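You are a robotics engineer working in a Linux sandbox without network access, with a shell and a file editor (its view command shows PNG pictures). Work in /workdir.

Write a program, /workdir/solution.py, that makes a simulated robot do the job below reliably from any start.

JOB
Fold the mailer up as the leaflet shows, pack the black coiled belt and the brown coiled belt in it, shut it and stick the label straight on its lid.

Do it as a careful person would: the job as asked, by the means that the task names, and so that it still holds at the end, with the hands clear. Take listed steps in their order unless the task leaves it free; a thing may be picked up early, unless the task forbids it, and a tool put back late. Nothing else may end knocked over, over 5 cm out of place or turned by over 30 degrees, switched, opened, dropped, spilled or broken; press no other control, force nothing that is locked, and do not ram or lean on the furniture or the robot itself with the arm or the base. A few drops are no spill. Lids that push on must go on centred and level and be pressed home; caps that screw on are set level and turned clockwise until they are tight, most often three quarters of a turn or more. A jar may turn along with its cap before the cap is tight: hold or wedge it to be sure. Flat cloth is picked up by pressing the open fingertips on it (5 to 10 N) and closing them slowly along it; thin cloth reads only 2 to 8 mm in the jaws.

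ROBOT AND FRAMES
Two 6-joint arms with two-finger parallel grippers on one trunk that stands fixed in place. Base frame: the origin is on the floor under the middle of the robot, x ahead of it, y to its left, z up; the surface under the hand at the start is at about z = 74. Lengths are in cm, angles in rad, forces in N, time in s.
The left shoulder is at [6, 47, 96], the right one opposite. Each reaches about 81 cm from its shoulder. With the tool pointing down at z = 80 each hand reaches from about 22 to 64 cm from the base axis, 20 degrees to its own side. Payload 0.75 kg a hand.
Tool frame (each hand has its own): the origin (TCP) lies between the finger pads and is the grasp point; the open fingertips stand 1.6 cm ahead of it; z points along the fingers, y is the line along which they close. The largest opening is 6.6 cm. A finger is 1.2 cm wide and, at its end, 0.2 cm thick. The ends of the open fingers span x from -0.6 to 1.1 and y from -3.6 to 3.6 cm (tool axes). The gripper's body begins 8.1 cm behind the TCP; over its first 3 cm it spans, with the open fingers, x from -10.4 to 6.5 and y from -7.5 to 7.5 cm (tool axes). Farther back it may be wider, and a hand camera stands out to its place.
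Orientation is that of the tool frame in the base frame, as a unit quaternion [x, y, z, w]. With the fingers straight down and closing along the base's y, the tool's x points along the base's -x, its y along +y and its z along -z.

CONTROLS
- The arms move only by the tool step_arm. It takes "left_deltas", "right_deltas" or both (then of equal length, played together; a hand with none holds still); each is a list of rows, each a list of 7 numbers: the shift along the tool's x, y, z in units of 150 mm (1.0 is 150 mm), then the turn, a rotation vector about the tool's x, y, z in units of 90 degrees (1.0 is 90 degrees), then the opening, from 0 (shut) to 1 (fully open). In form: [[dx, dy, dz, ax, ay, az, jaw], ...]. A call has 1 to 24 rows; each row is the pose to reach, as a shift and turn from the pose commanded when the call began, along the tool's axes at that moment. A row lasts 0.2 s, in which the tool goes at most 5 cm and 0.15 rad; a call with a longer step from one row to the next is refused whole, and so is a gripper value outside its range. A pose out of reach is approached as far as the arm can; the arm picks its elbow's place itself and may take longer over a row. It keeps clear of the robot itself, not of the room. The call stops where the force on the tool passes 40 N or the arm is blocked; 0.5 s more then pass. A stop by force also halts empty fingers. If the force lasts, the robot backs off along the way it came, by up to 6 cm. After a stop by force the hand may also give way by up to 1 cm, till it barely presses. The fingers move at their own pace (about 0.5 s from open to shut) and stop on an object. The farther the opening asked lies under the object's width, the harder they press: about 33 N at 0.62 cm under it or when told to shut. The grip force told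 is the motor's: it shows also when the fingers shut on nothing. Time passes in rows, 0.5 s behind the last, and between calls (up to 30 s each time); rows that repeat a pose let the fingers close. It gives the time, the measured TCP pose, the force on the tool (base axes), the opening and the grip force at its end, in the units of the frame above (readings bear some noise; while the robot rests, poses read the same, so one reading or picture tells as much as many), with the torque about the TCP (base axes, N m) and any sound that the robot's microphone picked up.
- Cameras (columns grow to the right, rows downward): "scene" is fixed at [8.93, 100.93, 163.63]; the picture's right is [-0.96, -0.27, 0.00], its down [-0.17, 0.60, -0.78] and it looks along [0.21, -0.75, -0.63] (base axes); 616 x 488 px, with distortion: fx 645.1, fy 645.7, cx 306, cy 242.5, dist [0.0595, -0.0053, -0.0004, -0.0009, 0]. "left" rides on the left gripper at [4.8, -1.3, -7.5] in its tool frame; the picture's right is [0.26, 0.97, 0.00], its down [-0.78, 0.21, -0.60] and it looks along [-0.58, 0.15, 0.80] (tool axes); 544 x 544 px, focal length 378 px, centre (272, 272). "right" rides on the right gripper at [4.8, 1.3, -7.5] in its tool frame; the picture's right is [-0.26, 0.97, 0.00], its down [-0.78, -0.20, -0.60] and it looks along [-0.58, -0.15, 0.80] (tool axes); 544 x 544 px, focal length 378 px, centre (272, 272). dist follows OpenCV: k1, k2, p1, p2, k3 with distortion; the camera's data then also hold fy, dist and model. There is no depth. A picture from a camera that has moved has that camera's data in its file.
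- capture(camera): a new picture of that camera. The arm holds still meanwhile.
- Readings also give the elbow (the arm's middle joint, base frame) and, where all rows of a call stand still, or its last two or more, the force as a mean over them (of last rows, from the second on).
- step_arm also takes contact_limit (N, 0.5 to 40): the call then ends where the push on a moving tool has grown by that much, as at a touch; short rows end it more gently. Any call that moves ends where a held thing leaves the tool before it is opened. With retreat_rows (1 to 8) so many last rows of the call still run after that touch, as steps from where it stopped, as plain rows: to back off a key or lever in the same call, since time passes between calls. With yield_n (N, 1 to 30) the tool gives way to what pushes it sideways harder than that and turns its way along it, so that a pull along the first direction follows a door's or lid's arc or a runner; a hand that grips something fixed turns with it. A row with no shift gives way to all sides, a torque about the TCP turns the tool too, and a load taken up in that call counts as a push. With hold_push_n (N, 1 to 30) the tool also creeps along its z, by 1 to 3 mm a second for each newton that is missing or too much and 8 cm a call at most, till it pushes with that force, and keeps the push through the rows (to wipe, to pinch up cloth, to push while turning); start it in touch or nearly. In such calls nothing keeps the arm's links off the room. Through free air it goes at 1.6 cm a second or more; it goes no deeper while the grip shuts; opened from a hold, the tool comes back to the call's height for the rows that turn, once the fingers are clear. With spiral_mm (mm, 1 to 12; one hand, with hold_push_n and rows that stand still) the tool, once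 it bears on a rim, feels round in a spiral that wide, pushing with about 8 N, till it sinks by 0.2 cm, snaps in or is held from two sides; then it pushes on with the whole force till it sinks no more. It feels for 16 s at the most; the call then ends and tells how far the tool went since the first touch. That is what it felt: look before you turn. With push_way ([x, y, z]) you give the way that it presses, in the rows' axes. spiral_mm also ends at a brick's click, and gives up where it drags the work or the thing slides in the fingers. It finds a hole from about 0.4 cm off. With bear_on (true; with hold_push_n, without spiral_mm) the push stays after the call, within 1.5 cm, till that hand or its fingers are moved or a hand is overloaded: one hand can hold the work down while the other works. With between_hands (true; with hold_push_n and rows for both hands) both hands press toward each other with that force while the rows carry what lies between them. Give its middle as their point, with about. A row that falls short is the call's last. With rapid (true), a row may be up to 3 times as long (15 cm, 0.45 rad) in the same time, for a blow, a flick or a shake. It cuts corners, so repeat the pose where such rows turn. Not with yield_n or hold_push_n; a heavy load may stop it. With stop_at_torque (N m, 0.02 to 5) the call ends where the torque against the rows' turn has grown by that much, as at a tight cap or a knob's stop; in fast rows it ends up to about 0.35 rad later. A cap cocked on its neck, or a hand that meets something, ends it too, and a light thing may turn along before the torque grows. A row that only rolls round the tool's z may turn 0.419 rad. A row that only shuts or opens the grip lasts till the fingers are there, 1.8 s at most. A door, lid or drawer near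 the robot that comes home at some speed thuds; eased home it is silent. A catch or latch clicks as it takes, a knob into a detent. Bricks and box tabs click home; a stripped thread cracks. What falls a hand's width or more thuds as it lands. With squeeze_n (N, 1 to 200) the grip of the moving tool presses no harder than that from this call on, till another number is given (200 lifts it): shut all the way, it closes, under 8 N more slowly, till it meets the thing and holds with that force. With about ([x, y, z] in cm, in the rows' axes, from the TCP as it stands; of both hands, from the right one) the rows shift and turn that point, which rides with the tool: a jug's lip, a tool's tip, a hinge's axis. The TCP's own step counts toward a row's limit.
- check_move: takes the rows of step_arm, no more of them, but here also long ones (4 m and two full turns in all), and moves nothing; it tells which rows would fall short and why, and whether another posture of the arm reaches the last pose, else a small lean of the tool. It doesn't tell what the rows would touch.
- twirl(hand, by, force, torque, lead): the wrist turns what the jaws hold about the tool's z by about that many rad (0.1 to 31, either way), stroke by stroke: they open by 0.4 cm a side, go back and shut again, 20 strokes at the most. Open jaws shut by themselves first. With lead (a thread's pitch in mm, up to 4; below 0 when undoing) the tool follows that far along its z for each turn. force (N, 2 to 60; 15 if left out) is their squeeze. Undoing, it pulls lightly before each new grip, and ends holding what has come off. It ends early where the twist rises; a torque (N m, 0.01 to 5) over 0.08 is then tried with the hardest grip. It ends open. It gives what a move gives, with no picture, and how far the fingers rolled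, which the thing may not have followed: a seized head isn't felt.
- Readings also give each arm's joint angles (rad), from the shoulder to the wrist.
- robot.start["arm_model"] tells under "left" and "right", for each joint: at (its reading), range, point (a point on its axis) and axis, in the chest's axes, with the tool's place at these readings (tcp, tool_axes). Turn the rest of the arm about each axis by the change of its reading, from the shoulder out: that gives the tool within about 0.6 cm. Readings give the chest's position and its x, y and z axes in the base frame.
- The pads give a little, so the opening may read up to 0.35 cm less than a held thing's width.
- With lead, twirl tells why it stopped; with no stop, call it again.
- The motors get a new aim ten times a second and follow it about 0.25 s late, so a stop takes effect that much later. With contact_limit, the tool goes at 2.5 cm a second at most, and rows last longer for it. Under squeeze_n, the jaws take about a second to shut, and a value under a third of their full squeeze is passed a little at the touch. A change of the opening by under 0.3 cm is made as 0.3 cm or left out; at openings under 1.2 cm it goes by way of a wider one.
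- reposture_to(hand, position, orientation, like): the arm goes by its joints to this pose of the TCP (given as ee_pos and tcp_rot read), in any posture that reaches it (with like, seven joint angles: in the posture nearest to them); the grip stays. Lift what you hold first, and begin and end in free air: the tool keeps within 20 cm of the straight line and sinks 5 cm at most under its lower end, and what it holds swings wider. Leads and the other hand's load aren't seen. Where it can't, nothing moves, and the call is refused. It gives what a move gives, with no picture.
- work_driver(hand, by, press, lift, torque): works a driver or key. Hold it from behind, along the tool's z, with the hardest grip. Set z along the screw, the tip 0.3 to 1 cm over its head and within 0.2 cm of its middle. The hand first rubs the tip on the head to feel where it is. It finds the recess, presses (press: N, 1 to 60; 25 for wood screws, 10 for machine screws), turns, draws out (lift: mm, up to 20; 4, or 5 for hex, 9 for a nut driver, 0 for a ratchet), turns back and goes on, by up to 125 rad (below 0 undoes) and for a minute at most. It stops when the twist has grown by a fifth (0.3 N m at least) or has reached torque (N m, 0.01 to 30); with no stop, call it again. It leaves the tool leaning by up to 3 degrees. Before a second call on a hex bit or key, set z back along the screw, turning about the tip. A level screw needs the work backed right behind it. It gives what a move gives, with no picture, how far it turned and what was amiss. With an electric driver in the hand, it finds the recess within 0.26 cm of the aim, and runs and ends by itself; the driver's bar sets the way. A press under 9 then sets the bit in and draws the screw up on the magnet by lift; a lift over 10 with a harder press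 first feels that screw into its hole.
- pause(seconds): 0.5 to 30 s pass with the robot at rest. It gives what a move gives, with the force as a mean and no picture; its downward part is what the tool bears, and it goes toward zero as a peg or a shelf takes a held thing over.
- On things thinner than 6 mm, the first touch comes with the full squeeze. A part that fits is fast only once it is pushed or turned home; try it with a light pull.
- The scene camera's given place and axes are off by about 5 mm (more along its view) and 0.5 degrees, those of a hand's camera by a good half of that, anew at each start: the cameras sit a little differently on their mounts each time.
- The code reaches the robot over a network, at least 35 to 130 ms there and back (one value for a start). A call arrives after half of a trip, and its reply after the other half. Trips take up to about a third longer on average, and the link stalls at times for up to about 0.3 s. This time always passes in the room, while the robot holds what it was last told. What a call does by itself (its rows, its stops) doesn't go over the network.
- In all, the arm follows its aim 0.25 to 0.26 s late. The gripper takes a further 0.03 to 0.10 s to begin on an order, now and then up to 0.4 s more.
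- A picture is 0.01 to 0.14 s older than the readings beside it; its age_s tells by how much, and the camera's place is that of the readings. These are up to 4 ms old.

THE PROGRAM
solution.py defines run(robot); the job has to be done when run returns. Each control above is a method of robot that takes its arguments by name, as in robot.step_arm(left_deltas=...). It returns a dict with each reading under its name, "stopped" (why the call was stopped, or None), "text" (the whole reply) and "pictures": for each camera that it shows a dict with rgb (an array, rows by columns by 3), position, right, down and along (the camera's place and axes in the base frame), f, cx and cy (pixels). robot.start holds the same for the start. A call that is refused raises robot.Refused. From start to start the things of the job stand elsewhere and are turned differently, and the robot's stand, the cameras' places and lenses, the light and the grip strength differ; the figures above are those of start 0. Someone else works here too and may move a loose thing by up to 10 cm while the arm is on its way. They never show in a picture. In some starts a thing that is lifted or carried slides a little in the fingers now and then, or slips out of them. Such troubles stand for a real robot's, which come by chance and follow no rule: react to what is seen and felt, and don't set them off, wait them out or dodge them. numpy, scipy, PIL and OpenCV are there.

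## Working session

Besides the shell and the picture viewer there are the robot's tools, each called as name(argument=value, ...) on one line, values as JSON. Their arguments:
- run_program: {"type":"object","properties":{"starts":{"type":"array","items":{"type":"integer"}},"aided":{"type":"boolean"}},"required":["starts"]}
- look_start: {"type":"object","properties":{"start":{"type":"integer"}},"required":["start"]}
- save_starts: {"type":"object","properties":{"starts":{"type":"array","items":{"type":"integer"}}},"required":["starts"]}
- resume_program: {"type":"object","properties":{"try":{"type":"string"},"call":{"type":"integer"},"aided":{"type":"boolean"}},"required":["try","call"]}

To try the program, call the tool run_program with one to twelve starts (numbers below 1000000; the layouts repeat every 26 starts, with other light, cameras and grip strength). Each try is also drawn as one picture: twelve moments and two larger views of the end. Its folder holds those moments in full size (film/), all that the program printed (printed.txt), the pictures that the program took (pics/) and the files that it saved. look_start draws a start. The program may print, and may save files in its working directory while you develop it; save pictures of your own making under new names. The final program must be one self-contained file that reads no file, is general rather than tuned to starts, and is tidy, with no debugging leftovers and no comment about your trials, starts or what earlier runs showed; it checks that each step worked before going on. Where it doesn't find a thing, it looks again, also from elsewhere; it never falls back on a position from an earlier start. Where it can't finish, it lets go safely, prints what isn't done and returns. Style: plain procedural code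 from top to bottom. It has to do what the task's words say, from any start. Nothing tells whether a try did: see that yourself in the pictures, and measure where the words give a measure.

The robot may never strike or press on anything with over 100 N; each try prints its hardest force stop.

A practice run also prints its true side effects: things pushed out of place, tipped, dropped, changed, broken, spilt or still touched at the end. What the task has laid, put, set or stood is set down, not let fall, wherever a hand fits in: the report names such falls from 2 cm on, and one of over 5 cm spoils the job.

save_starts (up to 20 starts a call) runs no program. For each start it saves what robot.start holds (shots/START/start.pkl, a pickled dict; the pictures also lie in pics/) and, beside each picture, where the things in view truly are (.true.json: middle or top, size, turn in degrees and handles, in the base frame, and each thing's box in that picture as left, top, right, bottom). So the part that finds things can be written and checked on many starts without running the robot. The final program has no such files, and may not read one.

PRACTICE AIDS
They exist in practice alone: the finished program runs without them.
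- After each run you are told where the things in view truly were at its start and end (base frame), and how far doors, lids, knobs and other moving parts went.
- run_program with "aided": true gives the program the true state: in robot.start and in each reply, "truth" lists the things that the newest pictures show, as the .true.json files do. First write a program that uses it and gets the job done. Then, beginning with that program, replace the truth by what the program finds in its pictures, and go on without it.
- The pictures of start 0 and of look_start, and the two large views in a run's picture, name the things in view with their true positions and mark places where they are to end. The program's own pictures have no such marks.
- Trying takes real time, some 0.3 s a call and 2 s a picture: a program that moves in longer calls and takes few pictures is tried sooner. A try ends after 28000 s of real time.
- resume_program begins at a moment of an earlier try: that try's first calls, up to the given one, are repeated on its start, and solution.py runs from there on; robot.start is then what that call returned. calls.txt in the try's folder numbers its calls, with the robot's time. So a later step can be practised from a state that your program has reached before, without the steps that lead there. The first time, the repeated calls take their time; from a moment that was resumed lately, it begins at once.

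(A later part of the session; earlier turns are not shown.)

```bash
cd /workdir && ls && wc -l src/*.py dev/*.py && cat build.sh && cat src/a_core.py
```

```text
build.sh
dev
pics
runs
shots
solution.py
src
start0
tmp
  307 src/a_core.py
  187 src/b_vision.py
   45 src/c_setup.py
  110 src/d_hold.py
   95 src/z_dev.py
   18 dev/aid.py
   58 dev/base0.py
   12 dev/crop.py
   52 dev/dry.py
   16 dev/e1.py
   38 dev/e2.py
   20 dev/e3.py
   16 dev/e4.py
   17 dev/e5.py
   28 dev/e6.py
   18 dev/fing.py
   38 dev/fing2.py
   71 dev/fit0.py
   22 dev/fit1.py
   26 dev/fit2.py
   35 dev/fit3.py
   15 dev/geo.py
   24 dev/kfit.py
   21 dev/kfit2.py
   19 dev/kfit3.py
   25 dev/kfit4.py
   23 dev/kin.py
   14 dev/sheet.py
   28 dev/top.py
 1398 total
#!/bin/bash
cd /workdir; cat src/[a-y]_*.py src/z_dev.py $1 > solution.py; python3 -c "import ast;ast.parse(open('/workdir/solution.py').read())"
"""Fold a roll-end mailer, pack two coiled belts in it, shut it and label it.

Lengths are in cm.  The box frame has its origin on the table under the middle of the
mailer's floor, X towards the lid, Y to the left and Z up.
"""
from collections import namedtuple

import cv2
import numpy as np
from scipy.ndimage import map_coordinates
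from scipy.optimize import least_squares
from scipy.spatial.transform import Rotation

HANDS = ('left', 'right')
SIDE = {'left': 1, 'right': -1}
OTHER = {'left': 'right', 'right': 'left'}
TABLE = 74.0
S = {}
# A hand's true place and axes, its opening, and the force that it is to exert (base frame).
Pose = namedtuple('Pose', 'p R jaw push', defaults=[np.zeros(3)])


class Trouble(Exception):
    """A step did not work out."""


# ---------------------------------------------------------------- geometry

def unit(v):
    v = np.asarray(v, float)
    return v / np.linalg.norm(v)


def rot(axis, a):
    c, s = np.cos(a), np.sin(a)
    return np.array([[[1, 0, 0], [0, c, -s], [0, s, c]],
                     [[c, 0, s], [0, 1, 0], [-s, 0, c]],
                     [[c, -s, 0], [s, c, 0], [0, 0, 1]]][axis], float)


def turn(v):
    return cv2.Rodrigues(np.asarray(v, float))[0]


def turn_of(R):
    return Rotation.from_matrix(R).as_rotvec()


def frame(z, y):
    """Tool axes with the fingers along z that close as nearly along y as can be."""
    z = unit(z)
    y = unit(np.asarray(y, float) - z * np.dot(y, z))
    return np.column_stack([np.cross(y, z), y, z])


def wrap(a):
    return (a + np.pi) % (2 * np.pi) - np.pi


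def sin(deg):
    return np.sin(np.radians(deg))


def cos(deg):
    return np.cos(np.radians(deg))


DOWN = frame([0, 0, -1], [0, 1, 0])

# ---------------------------------------------------------------- arm model

UPPER, FORE, WRIST, KINK = 30.594, 30.0, 19.97, 0.1974
STIFFNESS = 100 * np.array([95, 300, 300, 70, 80, 80.0])
GAP = 6.59
TIP_X, TIP_Z = 0.31, 1.65


def shoulder(h):
    return np.array([6.0, 47.0 * SIDE[h], 96.0])


def forward(h, q):
    """TCP and tool axes at these joint angles."""
    waist = rot(2, q[0])
    fore = waist @ rot(1, q[1] + q[2])
    R = fore @ rot(2, q[3]) @ rot(1, q[4]) @ rot(2, q[5])
    upper = waist @ rot(1, q[1] + KINK)
    return shoulder(h) + UPPER * upper[:, 2] + FORE * fore[:, 2] + WRIST * R[:, 2], R


def inverse(h, p, R):
    """Joint angles for a pose, elbow up and wrist bent forward."""
    w = p - WRIST * R[:, 2] - shoulder(h)
    d = min(np.linalg.norm(w), UPPER + FORE - 1e-3)
    q0 = np.arctan2(w[1], w[0])
    q1 = (np.arctan2(np.hypot(w[0], w[1]), w[2]) - KINK
          - np.arccos((UPPER ** 2 + d * d - FORE ** 2) / (2 * UPPER * d)))
    q2 = np.pi + KINK - np.arccos((UPPER ** 2 + FORE ** 2 - d * d) / (2 * UPPER * FORE))
    E = (rot(2, q0) @ rot(1, q1 + q2)).T @ R
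    return np.array([q0, q1, q2, np.arctan2(E[1, 2], E[0, 2]), np.arccos(np.clip(E[2, 2], -1, 1)),
                     np.arctan2(E[2, 1], -E[2, 0])])


def slack(h, p, R):
    """How far a pose lies inside what the arm does well; below 0 it lies outside."""
    q = inverse(h, p, R)
    reach = np.linalg.norm(p - WRIST * R[:, 2] - shoulder(h))
    return min((59.6 - reach) / 10, 1.15 - q[1], 2.95 - q[2], 2.6 - abs(q[3]), q[4] - 0.15,
               2.1 - q[4], 2.95 - abs(q[5]))


def joint_error(cal, q):
    """True joint angles minus their readings."""
    e = cal[:6].copy()
    e[1] += cal[12] * (np.sin(q[1] + KINK) - 0.7)
    e[2] += cal[13] * (np.sin(q[1] + q[2]) - 0.9)
    return e


def read_pose(h):
    r = S['reply']
    return np.array(r[h + '_ee_pos'], float), Rotation.from_quat(r[h + '_tcp_rot']).as_matrix()


def read_joints(h):
    return inverse(h, *read_pose(h))


def true_pose(h):
    """Where the hand really is, by the calibrated model."""
    q = read_joints(h)
    return forward(h, q + joint_error(S[h]['cal'], q))


# ---------------------------------------------------------------- moving

def begin(robot):
    S.clear()
    S.update(robot=robot, reply=robot.start, fold={})
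    for h in HANDS:
        S[h] = dict(cal=np.zeros(14), goal=Pose(None, None, min(1.0, robot.start[h + '_finger_gap'] / GAP)))
        resync(h)


def resync(h):
    """At the start and after a stop the robot aims at where the hand is."""
    arm = S[h]
    arm.update(sent=read_pose(h), q=read_joints(h), way=np.zeros(6), goal=Pose(*true_pose(h), arm['goal'].jaw))


def command_for(h, pose):
    """What to ask for so that the hand truly gets to a pose and pushes there, for all friction and sag."""
    arm = S[h]
    q = inverse(h, pose.p, pose.R)
    q = q - joint_error(arm['cal'], q - arm['cal'][:6])
    if np.any(pose.push):
        ends = [p + TIP_Z * R[:, 2] for p, R in (forward(h, q + d) for d in 1e-4 * np.eye(7, 6))]
        q = q + (np.array(ends[:6]) - ends[6]) @ pose.push / 1e-4 / STIFFNESS
    arm['way'] = np.clip(arm['way'] + wrap(q - arm['q']) / 0.0015, -1, 1)
    arm['q'] = q
    load = np.sin(q[1] + KINK) + 0.6 * np.sin(q[1] + q[2])
    friction = np.array([2.7, 4.5 + 7 * load, 7.2, 2, 2.5, 2]) / 1000
    return forward(h, q + friction * arm['way'] - [0, (13 * load - 8.5) / 1000, 0, 0, 0, 0])


def between(a, b, t):
    return Pose(a.p + (b.p - a.p) * t, a.R @ turn(turn_of(a.R.T @ b.R) * t), a.jaw + (b.jaw - a.jaw) * t,
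                a.push + (b.push - a.push) * t)


def rows_for(a, b, step):
    return max(1, int(np.ceil(max(np.linalg.norm(b.p - a.p) / step, abs(b.jaw - a.jaw) / 0.5,
                                  np.linalg.norm(b.push - a.push) / 6,
                                  np.linalg.norm(turn_of(a.R.T @ b.R)) / min(0.11, 0.1 * step)))))


def send(paths, **options):
    """Play equally long lists of poses, one a row.  Returns False if they were cut short."""
    commands = {h: [(*command_for(h, pose), pose.jaw) for pose in path] for h, path in paths.items()}
    for h, path in paths.items():
        S[h]['goal'] = path[-1]
    for first in range(0, len(path), 24):
        rows = {}
        for h, poses in commands.items():
            p0, R0 = S[h]['sent']
            chunk = poses[first:first + 24]
            rows[h + '_deltas'] = [[*(R0.T @ (p - p0) / 15), *(turn_of(R0.T @ R) / (np.pi / 2)),
                                    float(np.clip(jaw, 0, 1))] for p, R, jaw in chunk]
            S[h]['sent'] = chunk[-1][:2]
        reply = S['reply'] = S['robot'].step_arm(**rows, **options)
        note(reply)
        if reply['stopped'] or any('out of reach' in key for key in reply):
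            for h in paths:
                resync(h)
            return False
    return True


def move(step=3.0, rest=0, options=None, **ways):
    """Lead one hand or both through poses, by at most `step` cm a row."""
    ways = {h: way if isinstance(way, list) else [way] for h, way in ways.items()}
    legs = max(len(way) for way in ways.values())
    ways = {h: [S[h]['goal']] + way + [way[-1]] * (legs - len(way)) for h, way in ways.items()}
    paths = {h: [] for h in ways}
    for k in range(legs):
        n = max(rows_for(way[k], way[k + 1], step) for way in ways.values())
        for h, way in ways.items():
            paths[h] += [between(way[k], way[k + 1], (i + 1) / n) for i in range(n)]
    for h, path in paths.items():
        path += [path[-1]] * rest
        check_path(h, path)
    return send(paths, **(options or {}))


# ---------------------------------------------------------------- the box frame

def box_axes():
    return rot(2, S['box'][2])


def to_base(point):
    return np.array([*S['box'][:2], TABLE]) + box_axes() @ np.asarray(point, float)


def to_box(point):
    return (np.asarray(point, float) - [*S['box'][:2], TABLE]) @ box_axes()


def tip_in_tool(jaw, finger):
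    return np.array([TIP_X, finger * jaw * GAP / 2, TIP_Z])


def mirror(h):
    return np.diag([1.0, SIDE[h], 1.0])


def at(h, point, R, jaw=0.0, finger=0, push=(0, 0, 0)):
    """The pose that puts a fingertip (0: the middle of both) at a point of the box frame.

    All is given as for the left hand, and is mirrored for the right one.
    """
    M = mirror(h)
    R = box_axes() @ M @ R @ M
    return Pose(to_base(M @ point) - R @ tip_in_tool(jaw, SIDE[h] * finger), R, jaw, box_axes() @ M @ push)


def tip(h, finger=0):
    """Where a fingertip is now, in the terms of `at`."""
    p, R = true_pose(h)
    return mirror(h) @ to_box(p + R @ tip_in_tool(S['reply'][h + '_finger_gap'] / GAP, SIDE[h] * finger))


def leaning(x, y, closing):
    """Tool axes of a hand whose wrist leans by so many degrees towards X and Y."""
    return frame([-np.tan(np.radians(x)), -np.tan(np.radians(y)), -1], closing)


# ---------------------------------------------------------------- the mailer's panels

CARD = 0.28
X, Y, Z = np.eye(3)


def both_sides(half):
    return half + [(x, -y) for x, y in half[::-1]]


def panel_table():
    """For each panel: its parent, a point of its crease, the way it points when flat, and its outline."""
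    ear = [(5.5, 8.48), (5.5, 12.7), (5.9, 13.05), (9.25, 13.05), (10.63, 10.7), (10.78, 8.48)]
    wing = [(11.25, 7.7), (11.65, 9.2), (12.25, 10.1), (13.0, 10.9), (14.1, 11.75), (15.4, 12.55), (18.4, 12.55),
            (20.05, 7.7)]
    tuck = [(20.97, 7.2), (24.2, 7.2), (25.0, 7.0), (25.6, 6.55), (26.0, 5.9), (26.1, 5.3)]
    table = {'floor': (None, 0, Z, both_sides([(-5.15, 8.82), (5.15, 8.82)])),
             'front': ('floor', 5.15, -X, both_sides([(-11.0, 1.05), (-11.0, 8.48), (-5.15, 8.48)])),
             'back': ('floor', 5.15, X, both_sides([(5.15, 8.48), (11.06, 8.48)])),
             'lid': ('back', 11.06, X, both_sides([(11.06, 7.7), (20.97, 7.7)])),
             'tuck': ('lid', 20.97, X, both_sides(tuck))}
    for h, s in SIDE.items():
        for name, parent, crease, outline in (
                ('front ear', 'front', 8.48, [(-x, y) for x, y in ear]), ('back ear', 'back', 8.48, ear),
                ('wing', 'lid', 7.7, wing),
                ('outer', 'floor', 8.82, [(-5.25, 8.82), (-5.25, 14.73), (5.25, 14.73), (5.25, 8.82)]),
                ('top', h + ' outer', 14.73, [(-4.85, 14.73), (-4.85, 15.4), (4.85, 15.4), (4.85, 14.73)]),
                ('inner', h + ' top', 15.4, [(-4.85, 15.4), (-4.55, 20.8), (4.55, 20.8), (4.85, 15.4)])):
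            table[h + ' ' + name] = (parent, crease, s * Y, [(x, s * y) for x, y in outline])
    return table


PANELS = panel_table()


def panel_pose(name, fold):
    """The turn and shift that take a panel from where it lay flat to where the creases' angles put it."""
    parent, crease, way, _ = PANELS[name]
    if parent is None:
        return np.eye(3), np.zeros(3)
    R, t = panel_pose(parent, fold)
    hinge, bend = crease * way + CARD / 2 * Z, turn(np.radians(fold.get(name, 0)) * np.cross(way, Z))
    return R @ bend, R @ (hinge - bend @ hinge) + t


def folded(name, points, fold):
    R, t = panel_pose(name, fold)
    return np.asarray(points, float) @ R.T + t
```

```bash
cd /workdir && cat src/b_vision.py src/c_setup.py src/d_hold.py
```

```text
# ---------------------------------------------------------------- cameras

MOUNT = np.array([4.82, -1.28, -7.48]), turn([-0.5436, -0.4184, 1.264])
FINGER_OUTLINES = (np.array([(100, 171.5), (149, 165), (154.8, 166.5), (152.5, 200), (128, 245)]),
                   np.array([(440, 254), (393.5, 225.5), (391, 225.3), (376.5, 253), (385, 303)]))
HALF_OUTLINE = np.array([
    (-9.97, 0), (-10.1, 0.52), (-10.5, 0.92), (-11.0, 1.05), (-11.0, 8.48), (-10.78, 8.5), (-10.63, 10.7),
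    (-9.25, 13.05), (-5.9, 13.05), (-5.5, 12.7), (-5.25, 12.7), (-5.25, 14.6), (-4.85, 14.6), (-4.55, 20.8),
    (-0.9, 20.8), (-0.75, 21.15), (0.75, 21.15), (0.9, 20.8), (4.55, 20.8), (4.85, 14.6), (5.25, 14.6),
    (5.25, 12.7), (5.5, 12.7), (5.9, 13.05), (9.25, 13.05), (10.63, 10.7), (10.78, 8.5), (11.25, 7.75),
    (11.65, 9.2), (12.25, 10.1), (13.0, 10.9), (14.1, 11.75), (15.4, 12.55), (18.4, 12.55), (20.05, 7.75),
    (20.85, 7.75), (20.85, 7.2), (24.2, 7.2), (25.0, 7.0), (25.6, 6.55), (26.0, 5.9), (26.1, 5.3), (26.1, 0)])
OUTLINE = np.vstack([HALF_OUTLINE, (HALF_OUTLINE * [1, -1])[-2:0:-1]])


def mount(h, cal):
    """Place and axes of a hand's camera in its tool frame."""
    c, R = MOUNT
    if h == 'right':
        c, R = c * [1, -1, 1], np.diag([1, -1, 1]) @ R @ np.diag([-1, 1, 1])
    return c + cal[6:9], turn(cal[9:12]) @ R


def place_camera(view, cal):
    """Set a hand picture's camera from its joint readings and a calibration."""
    p, R = forward(view['name'], view['q'] + joint_error(cal, view['q']))
    c, axes = mount(view['name'], cal)
    view['place'], view['axes'] = p + R @ c, R @ axes


def look(name):
    """A new picture with its camera, a grey image and a measure of how card-coloured it is."""
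    reply = S['robot'].capture(camera=name)
    pic = reply['pictures'][name]
    rgb = cv2.GaussianBlur(pic['rgb'].astype(np.float32), (0, 0), 0.8)
    view = dict(name=name, rgb=rgb, grey=rgb.mean(2), warm=rgb[..., 0] - rgb[..., 2],
                f=np.array([pic['f'], pic.get('fy', pic['f'])]), centre=np.array([pic['cx'], pic['cy']]) - 0.5,
                dist=pic.get('dist'), place=np.array(pic['position']),
                axes=np.column_stack([pic['right'], pic['down'], pic['along']]))
    if name in HANDS:
        view['q'] = read_joints(name)
        view['jaw'] = S['reply'][name + '_finger_gap'] / GAP
        place_camera(view, S[name]['cal'])
    keep(view, reply)
    return view


def project(view, points):
    Q = (points - view['place']) @ view['axes']
    xy = Q[..., :2] / np.maximum(Q[..., 2:], 1e-3)
    if view['dist'] is not None:
        k1, k2, p1, p2, k3 = view['dist']
        xy = np.clip(xy, -1.5, 1.5)
        x, y = xy[..., 0], xy[..., 1]
        r2 = x * x + y * y
        g = 1 + r2 * (k1 + r2 * (k2 + r2 * k3))
        xy = np.stack([x * g + 2 * p1 * x * y + p2 * (r2 + 2 * x * x),
                       y * g + p1 * (r2 + 2 * y * y) + 2 * p2 * x * y], -1)
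    return view['centre'] + view['f'] * xy


def sample(image, uv, order=1):
    return map_coordinates(image, [uv[..., 1], uv[..., 0]], order=order, mode='constant')


def placed(points, box):
    return points @ rot(2, box[2]).T + [box[0], box[1], TABLE]


def along_outline(polygon, step, shortest):
    """Points along a clockwise polygon with their outward normals."""
    points, normals = [], []
    for a, b in zip(polygon, np.roll(polygon, -1, 0)):
        length = np.linalg.norm(b - a)
        if length >= shortest:
            d = (b - a) / length
            n = max(1, int((length - 0.3) / step))
            for t in (np.arange(n) + 0.5) / n:
                points.append([*(a + d * (0.15 + t * (length - 0.3))), CARD])
                normals.append([-d[1], d[0], 0])
    return np.array(points), np.array(normals)


RIM, RIM_OUT = along_outline(OUTLINE, 0.35, 0.9)


def find_edges(view, points, outward, reach):
    """Near each model point, where the card's colour ends: usable ones, pixels, pixel normals."""
    u = project(view, points)
    t = project(view, points + 0.05 * np.cross([0, 0, 1], outward)) - u
    n = np.column_stack([t[:, 1], -t[:, 0]]) / (np.linalg.norm(t, axis=1, keepdims=True) + 1e-9)
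    n *= np.sign(((project(view, points + 0.05 * outward) - u) * n).sum(1))[:, None]
    s = np.arange(-reach - 1.5, reach + 1.6, 0.5)
    profile = sample(view['warm'], u[:, None] + s[None, :, None] * n[:, None])
    drop, s = profile[:, :-6] - profile[:, 6:], s[3:-3]
    k = np.clip((drop * (1 - 0.3 * (s / reach) ** 2)).argmax(1), 1, len(s) - 2)
    a, b, c = (drop[np.arange(len(k)), k + d] for d in (-1, 0, 1))
    edge = u + (s[k] + 0.25 * np.clip((a - c) / np.minimum(a - 2 * b + c, -1e-6), -1, 1))[:, None] * n
    inside = sample(view['grey'], edge - 4 * n)
    good = ((b > 0.09 * inside) & (inside > 25) & (sample(view['grey'], edge + 9 * n) > 0.5 * inside)
            & ((points - view['place']) @ view['axes'][:, 2] > 3))
    return good, edge, n


def match_blank(view, box):
    """Match the flat blank's outline in one picture whose camera may be some degrees off."""
    view = dict(view)
    points, outward = placed(RIM, box), RIM_OUT @ rot(2, box[2]).T
    share = view['warm'] / (view['grey'] + 20)
    card = (share > 0.17).astype(np.float32)
    bare = ((share < 0.12) & (view['grey'] > 50)).astype(np.float32)
    axes, best = view['axes'], (-1, None)
    for a in np.radians(np.arange(-8, 8.1)):
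        for b in np.radians(np.arange(-8, 8.1)):
            view['axes'] = axes @ turn([a, b, 0])
            score = (sample(card, project(view, points - 0.6 * outward), 0)
                     * sample(bare, project(view, points + 0.6 * outward), 0)).sum()
            best = max(best, (score, view['axes']), key=lambda x: x[0])
    view['axes'] = best[1]
    for reach in (30, 22, 15, 10, 6, 4, 3):
        good, edge, n = find_edges(view, points, outward, reach)
        if good.sum() < 30:
            return None
        axes, place = view['axes'], view['place']

        def misfit(v):
            view['axes'], view['place'] = axes @ turn(v[:3]), place + v[3:]
            return np.r_[((project(view, points[good]) - edge[good]) * n[good]).sum(1), v[3:] * reach / 12]
        left = misfit(least_squares(misfit, np.zeros(6), loss='cauchy', f_scale=reach / 5).x)[:-3]
    close = np.flatnonzero(good)[abs(left) < 1.5]
    if len(close) < 50 or len(close) < 0.7 * good.sum():
        return None
    return RIM[close], edge[close], n[close]


def find_fingertips(h, views):
    """The pixels of the two open fingertips, from pictures with different backgrounds."""
    grey = np.minimum(np.mean([v['grey'] for v in views], 0), 110)
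    if h == 'right':
        grey = grey[:, ::-1]
    found = []
    for sign, outline in zip((1, -1), FINGER_OUTLINES):
        points, normals = [], []
        for a, b in zip(outline[:-1], outline[1:]):
            length = np.linalg.norm(b - a)
            if length > 10:
                d = (b - a) / length
                points += [a + d * t for t in np.linspace(3, length - 3, 12)]
                normals += [sign * np.array([d[1], -d[0]])] * 12
        shift = np.zeros(2)
        for span in (np.arange(-40, 41.0), np.arange(-1, 1.01, 0.1)):
            shifts = shift + np.stack(np.meshgrid(span, span), -1).reshape(-1, 2)
            uv, n = shifts[:, None] + np.array(points), 1.2 * np.array(normals)
            contrast = (sample(grey, uv + n) - sample(grey, uv - n)).reshape(len(shifts), 3, -1).mean(2)
            shift = shifts[np.sqrt(np.maximum(contrast, 0)).sum(1).argmax()]
        found.append(outline[2:4].mean(0) + shift)
    if h == 'right':
        found = [[grey.shape[1] - 1 - u, v] for u, v in found[::-1]]
    return np.array(found)


def fit_arms(views):
    """Joint offsets and camera mounts of both arms, and the blank's place, from its outline."""
    tips = {h: find_fingertips(h, [v for v in views if v['name'] == h]) for h in HANDS}
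    views = [v for v in views if v['match'] is not None]
    spread = np.r_[[0.03] * 6, [0.3] * 3, [0.006] * 3, [0.008] * 2]
    scale = np.r_[spread, spread, 2, 2, 0.1]
    start = np.r_[np.zeros(28), S['box']]
    start[[13, 27]] = 0.01

    def misfit(v):
        cal = {'left': v[:14], 'right': v[14:28]}
        parts = [(v - start) / scale]
        for view in views:
            place_camera(view, cal[view['name']])
            points, edge, n = view['match']
            parts.append(((project(view, placed(points, v[28:])) - edge) * n).sum(1) / 3)
        for h in HANDS:
            place, axes = mount(h, cal[h])
            ends = np.array([[TIP_X, -3.28, TIP_Z], [TIP_X, 3.28, TIP_Z]])
            parts.append((project({**views[0], 'place': place, 'axes': axes}, ends) - tips[h]).ravel() / 0.7)
        return np.concatenate(parts)
    fit = least_squares(misfit, start, x_scale=scale, loss='soft_l1')
    S['left']['cal'], S['right']['cal'], S['box'] = fit.x[:14], fit.x[14:28], fit.x[28:]
    return 3 * np.median(abs(misfit(fit.x)[31:]))


# ---------------------------------------------------------------- getting ready

def park_pose(h):
    return Pose(np.array([27.0, 36.0 * SIDE[h], 101.0]), DOWN, 1.0)


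def viewing_pose(h, target, distance, lean, roll):
    """A pose whose camera looks at a point, the fingers leaning by (x, y) and rolled."""
    R = frame([lean[0], lean[1], -1], [-sin(roll), cos(roll), 0])
    return Pose(target - R @ (np.array([4.8, 0, -7.5]) + distance * unit([-0.42, 0, 0.9])), R, 1.0)


def calibration_poses(h):
    """Some well spread poses from which the hand sees much of the blank's outline."""
    rng = np.random.default_rng(0)
    poses = []
    while len(poses) < 250:
        target = to_base([rng.uniform(-3, 16), rng.uniform(-11, 11), 0])
        pose = viewing_pose(h, target, rng.uniform(20, 32), rng.uniform(-0.7, 0.7, 2), rng.uniform(-100, 100))
        p, R = pose[:2]
        if (slack(h, p, R) > 0.15 and abs(inverse(h, p, R)[3]) < 1.3 and 86 < p[2] < 98 and 27 < p[0] < 50
                and (p - 20 * R[:, 2])[0] > 26):
            poses.append(pose)
    joints = np.array([inverse(h, pose.p, pose.R) for pose in poses]) * [2, 2, 1.5, 1, 1, 0.6]
    chosen = [int(np.argmin(np.linalg.norm(joints - joints.mean(0), axis=1)))]
    while len(chosen) < 7:
        chosen.append(int(np.argmax(np.linalg.norm(joints[:, None] - joints[chosen], axis=2).min(1))))
    return [poses[i] for i in sorted(chosen, key=lambda i: joints[i, 5])]


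def calibrate():
    views = []
    for h in HANDS:
        for pose in calibration_poses(h):
            move(step=4, **{h: pose})
            views.append(look(h))
            views[-1]['match'] = match_blank(views[-1], S['box'])
        move(step=4, **{h: park_pose(h)})
    misfit = fit_arms(views)
    print('calibrated', misfit, [0 if v['match'] is None else len(v['match'][0]) for v in views], S['box'])
    for h in HANDS:
        S[h]['goal'] = Pose(*forward(h, S[h]['q'] + joint_error(S[h]['cal'], S[h]['q'])), 1.0)
        print(h, np.degrees(S[h]['cal'][:6]), S[h]['cal'][6:9], np.degrees(S[h]['cal'][9:]))


# ---------------------------------------------------------------- holding and sliding the mailer

def lowest(R):
    """How far the lowest corner of a fingertip lies under its middle."""
    return 0.48 * abs(R[2, 0]) + 0.28 * abs(R[2, 1])


def raised(pose, by):
    return pose._replace(p=pose.p + by * Z, push=np.zeros(3))


def travel(h, pose, height=None):
    """Go to a pose through free air, turning the wrist the way that its joints allow."""
    first = S[h]['goal']
    q0, q1 = inverse(h, first.p, first.R), inverse(h, pose.p, pose.R)
    way = []
    for t in np.linspace(0, 1, 7)[1:-1]:
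        way.append(between(first, pose, t)._replace(R=forward(h, q0 + (q1 - q0) * t)[1]))
    if height is not None:
        way = [raised(p, max(0, TABLE + height - p.p[2])) for p in [first] + way + [pose]]
    return move(step=4, **{h: way + [pose]})


def touch_down(h, point, R, jaw, finger=0):
    """Set a fingertip on the surface at a point; returns the height at which it reads there."""
    level = np.array([point[0], point[1], point[2] + lowest(R)])
    move(**{h: at(h, level + 1.4 * Z, R, jaw, finger)})
    move(step=0.4, **{h: at(h, level - 0.35 * Z, R, jaw, finger)})
    return tip(h, finger)[2]


def hold(h, x, y, R, force=22):
    """Press the mailer on the table with the shut fingers."""
    travel(h, at(h, [x, y, 9], R))
    z = touch_down(h, [x, y, CARD], R, 0.0)
    move(**{h: at(h, [x, y, z], R, push=-force * Z)})


def lift_off(h, height=9.0):
    goal = S[h]['goal']
    move(**{h: [raised(goal, 0), raised(goal, 1), raised(goal, height)]})


def slide(h, box):
    """Drag the mailer with the hand that presses it."""
    old, goal = np.array(S['box']), S[h]['goal']
    p, R = true_pose(h)
    spot, heading = to_box(p + TIP_Z * R[:, 2]), R[:, 1]
    local, axes = to_box(goal.p), box_axes().T @ goal.R
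    way = []
    for t in np.linspace(0, 1, 9)[1:]:
        S['box'] = old + t * (box - old)
        way.append(goal._replace(p=to_base(local), R=box_axes() @ axes))
    move(step=0.8, **{h: way})
    p, R = true_pose(h)
    angle = old[2] + wrap(np.arctan2(R[1, 1], R[0, 1]) - np.arctan2(heading[1], heading[0]))
    S['box'] = np.r_[(p + TIP_Z * R[:, 2] - rot(2, angle) @ spot)[:2], angle]


# ---------------------------------------------------------------- getting under a flat panel

def pitched(out, pitch, side=0):
    """Tool axes that close along `out` and lean that way, and which finger is then the outer one."""
    finger = -1 if out[0] < -0.5 else 1
    return frame(-out * sin(pitch) - Z * cos(pitch) - np.cross(Z, out) * sin(side), finger * out), finger


def pry(h, foot, out, reach, top, force=15):
    """Lift a panel by the friction of a finger pad that presses on its edge; returns the angle it got to.

    `foot` lies under the crease, and the edge lies `reach` from it along `out`.
    """
    foot = np.array([*foot, 0.0])
    R, finger = pitched(out, 5)
    travel(h, at(h, foot + (reach + 0.7) * out + 8 * Z, R, 1.0, finger))
    level = touch_down(h, foot + (reach + 0.7) * out, R, 1.0, finger)

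    def on_arc(a, r, push=(0, 0, 0)):
        return at(h, foot + r * cos(a) * out + (level + r * sin(a)) * Z, R, 1.0, finger, push)

    def found():
        d = tip(h, finger) - foot - level * Z
        return np.degrees(np.arctan2(d[2], d @ out)), np.hypot(d[2], d @ out)
    move(step=0.3, **{h: [on_arc(0, reach - 0.1, -f * out - 10 * Z) for f in (force / 2, force)]})
    angle, radius = found()
    print('   pry in', round(radius - reach, 2), end=' ')
    for a in np.arange(14, top + 7, 10):
        move(step=0.5, **{h: on_arc(a, radius - 0.1, 3 * Z - force * (cos(a) * out + sin(a) * Z))})
        if found()[1] < radius - 0.7 and not dry():
            break
        angle = found()[0]
    print('angle', round(angle, 1), 'r', round(found()[1] - radius, 2))
    move(step=1, **{h: [on_arc(a, radius + 0.3), on_arc(a, radius + 1.3), on_arc(40, reach + 2.5)]})
    return angle


def scoop(h, foot, out, reach, pitch, depth, side=0):
    """Run the outer finger under a lifted edge, raise the panel till it lies on the pad, and pinch it."""
    foot = np.array([*foot, 0.0])
    R, finger = pitched(out, pitch, side)
    travel(h, at(h, foot + (reach + 0.8) * out + 5 * Z, R, 1.0, finger))
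    level = touch_down(h, foot + (reach + 0.8) * out, R, 1.0, finger)
    along = sin(pitch) * out + cos(pitch) * Z
    way = [at(h, foot + (reach - 0.3) * out + level * Z, R, 1.0, finger, -3 * Z)]
    for a in np.linspace(0, 90 - pitch, 7)[1:]:
        edge = foot + reach * (cos(a) * out + sin(a) * Z) + CARD / 2 * Z
        under = min(depth, (edge[2] - level) / cos(pitch))
        way.append(at(h, edge - under * along - 0.4 * (1 - a / (90 - pitch)) * out, R, 1.0, finger))
    move(step=0.6, **{h: way})
    move(step=1.2, rest=1, **{h: at(h, foot + CARD / 2 * Z + (reach - depth) * along, R, 0.0)})
```

```bash
cd /workdir && cat src/z_dev.py dev/e6.py dev/dry.py
```

```text
import pickle, time
from scipy.spatial import cKDTree
np.set_printoptions(precision=2, suppress=True, linewidth=160)
LOG, MOVES, WARNED = [], [], set()
NAMES = {'front': 'front wall', 'back': 'back wall', 'lid': 'lid', 'tuck': 'tuck flap'}
for _h in HANDS:
    NAMES.update({_h + ' ' + a: _h + ' ' + b for a, b in (('front ear', 'front ear'), ('back ear', 'back ear'), ('wing', 'lid wing'), ('outer', 'outer wall'), ('top', 'wall top'), ('inner', 'inner wall'))})
def dry(): return 'DRY' in globals()
def warn(kind, who, *rest):
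    if (kind, who, S.get('tag')) not in WARNED: print('  !!', kind, S.get('tag'), who, *rest)
    WARNED.add((kind, who, S.get('tag')))
def keep(view, reply):
    if reply.get('truth'): S['truth'] = reply['truth']
    LOG.append(dict(name=view['name'], rgb=reply['pictures'][view['name']]['rgb'], view={k: v for k, v in view.items() if k not in ('rgb', 'grey', 'warm')}, fold=dict(S['fold']),
                    truth=reply.get('truth'), box=np.array(S.get('box', [0, 0, 0])), tag=S.get('tag'), t=S['reply']['time_s'], hands={h: (*true_pose(h), S['reply'][h+'_finger_gap']/GAP) for h in HANDS}))
def note(reply):
    MOVES.append({h: dict(sent=S[h]['sent'], read=read_pose(h), F=reply[h+'_contact_force'], T=reply[h+'_torque'], goal=tuple(S[h]['goal']), true=true_pose(h), stopped=reply['stopped'] or any('out of reach' in k for k in reply), way=S[h]['way'].copy(), tag=S.get('tag')) for h in HANDS})
    if reply.get('truth'): S['truth'] = reply['truth']
    for k in reply:
        if k not in S['robot'].start and not any(w in k for w in ('mean force', 'joints allow', 'truth', 'stops so far')):
            if 'reach' in k: warn('REACH', k[:5], str(reply[k])[:120], 't=%.0f' % reply['time_s'])
            else: print('  **', S.get('tag'), 't=%.0f' % reply['time_s'], k, ':', str(reply[k])[:90])
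def T():
    return {t['name']: t for t in S.get('truth') or S['robot'].start.get('truth') or []}
def now(name):
    return T().get('mailer ' + NAMES[name], {}).get('now', np.nan)
def true_box():
    m = T()['mailer']; return np.array([*m['centre'][:2], np.radians(m['yaw'] + 90)])
def short(n): return ''.join(w[0] for w in n.split()) if ' ' in n else n
def angles(tag='', cams=(), take=False):
    """print the true angles; take: adopt them and the box pose"""
    if not S.get('truth') or dry(): return
    seen = dict(T())
    for c in cams:
        look(c); seen.update(T())
    m = seen.get('mailer'); f = {n: seen['mailer ' + k]['now'] for n, k in NAMES.items() if 'mailer ' + k in seen}
    g = S.get('gauge', np.array([0.24, -0.27, -0.003]))
    print(tag, 't=%.0f' % S['reply']['time_s'], '(%.1f %.1f %.1f y%d t%d)' % (*to_box(m['centre'] + np.r_[g[:2], 0]), m['yaw'] + 90 - np.degrees(S['box'][2]), m['tilt']) if m else '',
          ' '.join('%s=%.0f' % (short(n), a) for n, a in f.items() if abs(a) > 0.9))
    if take:
        S['fold'].update(f)
        if m: S['box'] = np.array([*m['centre'][:2], np.radians(m['yaw'] + 90)]) + g
def force(h):
    return mirror(h) @ box_axes().T @ np.array(S['reply'][h + '_contact_force'])
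def save_state(name):
    d = {k: (dict(v, goal=tuple(v['goal'])) if k in HANDS else v) for k, v in S.items() if k not in ('robot', 'reply')}
    pickle.dump(d, open(name + '.pkl', 'wb'))
    print('STATE', name, 'at time', S['reply']['time_s'])
def load_state(path):
    S.update(pickle.load(open(path, 'rb')))
    for h in HANDS: S[h]['goal'] = Pose(*S[h]['goal'])
def dump():
    pickle.dump(LOG, open('log.pkl', 'wb')); pickle.dump(MOVES, open('moves.pkl', 'wb'))
def _frustum(a, b, d=0.8):
    a, b = np.array(a, float), np.array(b, float); out = []
    n = max(2, int(abs(a[4] - b[4]) / d) + 1)
    for k, t in enumerate(np.linspace(0, 1, n)):
        x0, x1, y0, y1, z = a + t * (b - a)
        xs = np.linspace(x0, x1, max(2, int(abs(x1 - x0) / d) + 1)); ys = np.linspace(y0, y1, max(2, int(abs(y1 - y0) / d) + 1))
        out += [(x, y, z) for i, x in enumerate(xs) for j, y in enumerate(ys) if k in (0, n - 1) or i in (0, len(xs) - 1) or j in (0, len(ys) - 1)]
    return np.array(out)
_FING = np.vstack([_frustum((-0.17, 0.79, 0, 0.2, 1.65), (-0.6, 1.1, 0, 0.35, 0.6), 0.5), _frustum((-0.6, 1.1, 0, 0.35, 0.6), (-2.8, 2.8, 0, 2.6, -5), 0.5), _frustum((-2.8, 2.8, 0, 2.6, -5), (-2.8, 2.8, 0, 2.6, -7.4))])
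_BODY = np.vstack([_frustum((-2.6, 2.6, -7.6, 7.6, -7.4), (-2.6, 2.6, -7.6, 7.6, -10.3)), _frustum((2.6, 6.5, -3, 3, -7), (2.6, 6.5, -3, 3, -9.5)),
                   _frustum((-11, -2.6, -2.2, 2.2, -9.5), (-11, -2.6, -2.2, 2.2, -13.5)), _frustum((-3.2, 3.2, -3.2, 3.2, -10.3), (-3.2, 3.2, -3.2, 3.2, -23), 1.2)])
def hand_local(jaw):
    f = _FING + [0, jaw * GAP / 2, 0]
    return np.vstack([f, f * [1, -1, 1], _BODY])
def hand_cloud(pose):
    return hand_local(pose.jaw) @ pose.R.T + pose.p
def _panel_points(name):
    poly = np.array(PANELS[name][3], np.float32); lo, hi = poly.min(0), poly.max(0)
    g = np.stack(np.meshgrid(*[np.linspace(a, b, int((b - a) / 0.4) + 2) for a, b in zip(lo, hi)]), -1).reshape(-1, 2)
    g = g[[cv2.pointPolygonTest(poly, tuple(map(float, q)), True) > -0.05 for q in g]]
    return np.c_[g, np.full(len(g), CARD / 2)]
_PANEL_POINTS = {n: _panel_points(n) for n in PANELS}
def box_cloud(fold, skip=()):
    names = [n for n in PANELS if n not in skip]
    return np.vstack([folded(n, _PANEL_POINTS[n], fold) for n in names]), np.concatenate([[n] * len(_PANEL_POINTS[n]) for n in names])
def check_path(h, path):
    s = [slack(h, p, R) for p, R, *j in path]
    if min(s) < 0:
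        p, R, *j = path[int(np.argmin(s))]; warn('SLACK', h, round(min(s), 2), p, inverse(h, p, R))
    tree = cKDTree(hand_cloud(S[OTHER[h]]['goal'])); worst = (9, None); low = 9; near = 99; hit = (9, None, None)
    if 'box' in S: pts, names = box_cloud(S['fold'], S.get('moving', ())); box = cKDTree(placed(pts, S['box']))
    for pose in path[::-1][::2]:
        loc = hand_local(pose.jaw); c = loc @ pose.R.T + pose.p; d = tree.query(c, distance_upper_bound=3)[0]
        if d.min() < worst[0]: worst = (d.min(), loc[d.argmin()])
        low = min(low, c[-len(_BODY):, 2].min() - TABLE); near = min(near, np.r_[c[c[:, 2] < 86, 0], 99].min())
        if 'box' in S:
            m = loc[:, 2] < -1.0; d, k = box.query(c[m], distance_upper_bound=2)
            if d.min() < hit[0]: hit = (d.min(), loc[m][d.argmin()], names[k[d.argmin()]], to_box(pose.p))
    if worst[0] < 0.9: warn('HANDS', h, round(worst[0], 1), 'at tool point', worst[1])
    if low < 0.8: warn('LOW', h, round(low, 1))
    if near < 16.5: warn('BODY', h, round(near, 1))
    if hit[0] < 0.55: warn('BOX', h + ' ' + hit[2], round(hit[0], 1), 'tool point', hit[1], 'tcp', hit[3])
def carry(h,name,folds,step=1.5):
    """move the pinched panel through fold states"""
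    M=mirror(h); g=S[h]['goal']
    R0,t0=panel_pose(name,S['fold']); p=R0.T@(to_box(g.p)-t0); R=R0.T@box_axes().T@g.R
    way=[]; f0=dict(S['fold'])
    for f in folds:
        for t in np.linspace(0,1,7)[1:]:
            Rp,tp=panel_pose(name,{**f0,**{k:f0.get(k,0)+t*(v-f0.get(k,0)) for k,v in f.items()}})
            way.append(g._replace(p=to_base(Rp@p+tp),R=box_axes()@Rp@R))
        f0.update(f)
    S['fold']=f0; S['moving']=('back','lid','tuck','left wing','left back ear','right wing','right back ear') if 'wing' in name else (name,)
    move(step=step,**{h:way}); S['moving']=()
    check_path(h,way[-1:]); check_path(OTHER[h],[S[OTHER[h]]['goal']])
def run(robot):
    begin(robot)
    load_state('/workdir/runs/011_start20/cal.pkl'); S['fold']={}
    S['tag']='wing'
    hold('right',16.9,1,leaning(-20,40,Y),force=30)
    pry('left',[16.9,7.7],Y,4.85,45,force=13); look('left'); angles('pried')
    S['tag']='scoop'
    scoop('left',[16.9,7.7],Y,4.85,45,2.6); S['fold']['left wing']=45; angles('pinched'); print(S['reply']['left_finger_gap'])
    lift_off('right',6); S['tag']='hold'
    hold('right',-2,1,leaning(0,40,X))
    S['tag']='raise'
    carry('left','left wing',[{'back':15,'lid':8},{'back':75,'lid':10}]); angles('up',('scene','right')); print(force('left'),force('right'))
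    carry('left','left wing',[{'back':57,'lid':0}]); angles('back'); print(force('left'))
    g=S['left']['goal']; move(left=[g._replace(jaw=0.5),g._replace(jaw=0.5,p=g.p-5*g.R[:,2])]); angles('released',('scene','left'),take=True)
    save_state('s1'); dump()
"""dry run: python3 dev/dry.py STATE.pkl | START   (runs solution.py on an ideal robot; prints path warnings)"""
import sys, pickle, numpy as np, os, builtins
from scipy.spatial.transform import Rotation
os.makedirs('/workdir/tmp/dry', exist_ok=True)
arg = sys.argv[1] if sys.argv[1].isdigit() else os.path.abspath(sys.argv[1])
src = open('/workdir/solution.py').read()
class Fake:
    class Refused(Exception): pass
    def __init__(s):
        s.start = pickle.load(open('/workdir/shots/%s/start.pkl' % (arg if arg.isdigit() else 20), 'rb'))
        s.r = dict(s.start); s.pose = {}; s.n = 0; s.pics = 0
        for h in ('left', 'right'):
            s.pose[h] = (np.array(s.r[h + '_ee_pos']), Rotation.from_quat(s.r[h + '_tcp_rot']).as_matrix())
        if not arg.isdigit():
            d = pickle.load(open(arg, 'rb'))
            for h in ('left', 'right'): s.pose[h] = d[h]['sent']; s.r[h + '_finger_gap'] = d[h]['goal'][2] * 6.59
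            s.r['truth'] = d.get('truth')
        s.start = s.reply()
    def reply(s):
        for h in ('left', 'right'):
            s.r[h + '_ee_pos'] = list(s.pose[h][0]); s.r[h + '_tcp_rot'] = list(Rotation.from_matrix(s.pose[h][1]).as_quat())
        s.r['stopped'] = None
        return dict(s.r)
    def step_arm(s, **k):
        s.n += 1
        for h in ('left', 'right'):
            rows = k.get(h + '_deltas')
            if rows:
                p, R = s.pose[h]; a = np.array(rows); prev = np.zeros(7)
                for r in a:
                    if np.linalg.norm(r[:3] - prev[:3]) * 15 > 5 * (3 if k.get('rapid') else 1) or (Rotation.from_rotvec(prev[3:6] * np.pi / 2).inv() * Rotation.from_rotvec(r[3:6] * np.pi / 2)).magnitude() > 0.15 * (3 if k.get('rapid') else 1): print('  !! REFUSED', h)
                    prev = r
                s.pose[h] = (p + R @ a[-1, :3] * 15, R @ Rotation.from_rotvec(a[-1, 3:6] * np.pi / 2).as_matrix()); s.r[h + '_finger_gap'] = a[-1, 6] * 6.59; n = len(a)
        s.r['time_s'] += 0.2 * n + 0.6
        return s.reply()
    def capture(s, camera):
        s.pics += 1; return s.reply()
    def pause(s, seconds): return s.reply()
os.chdir('/workdir/tmp/dry')
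G = {'__name__': 'sol'}
seen = set()
def quiet(*a, **k):
    t = ' '.join(str(x) for x in a)
    if t.startswith('  !!'):
        key = ' '.join(t.split()[:5] if 'SLACK' not in t else t.split()[:4])
        if key in seen: return
        seen.add(key)
    if t.startswith('  !!') or len(sys.argv) > 2: builtins.print(*a, **k)
G['print'] = quiet
exec(compile(src, 'solution.py', 'exec'), G)
G['dump'] = lambda: None; G['DRY'] = True
r = Fake(); G['run'](r); print('dry: calls', r.n, 'pics', r.pics, 'time', round(r.r['time_s']))
```

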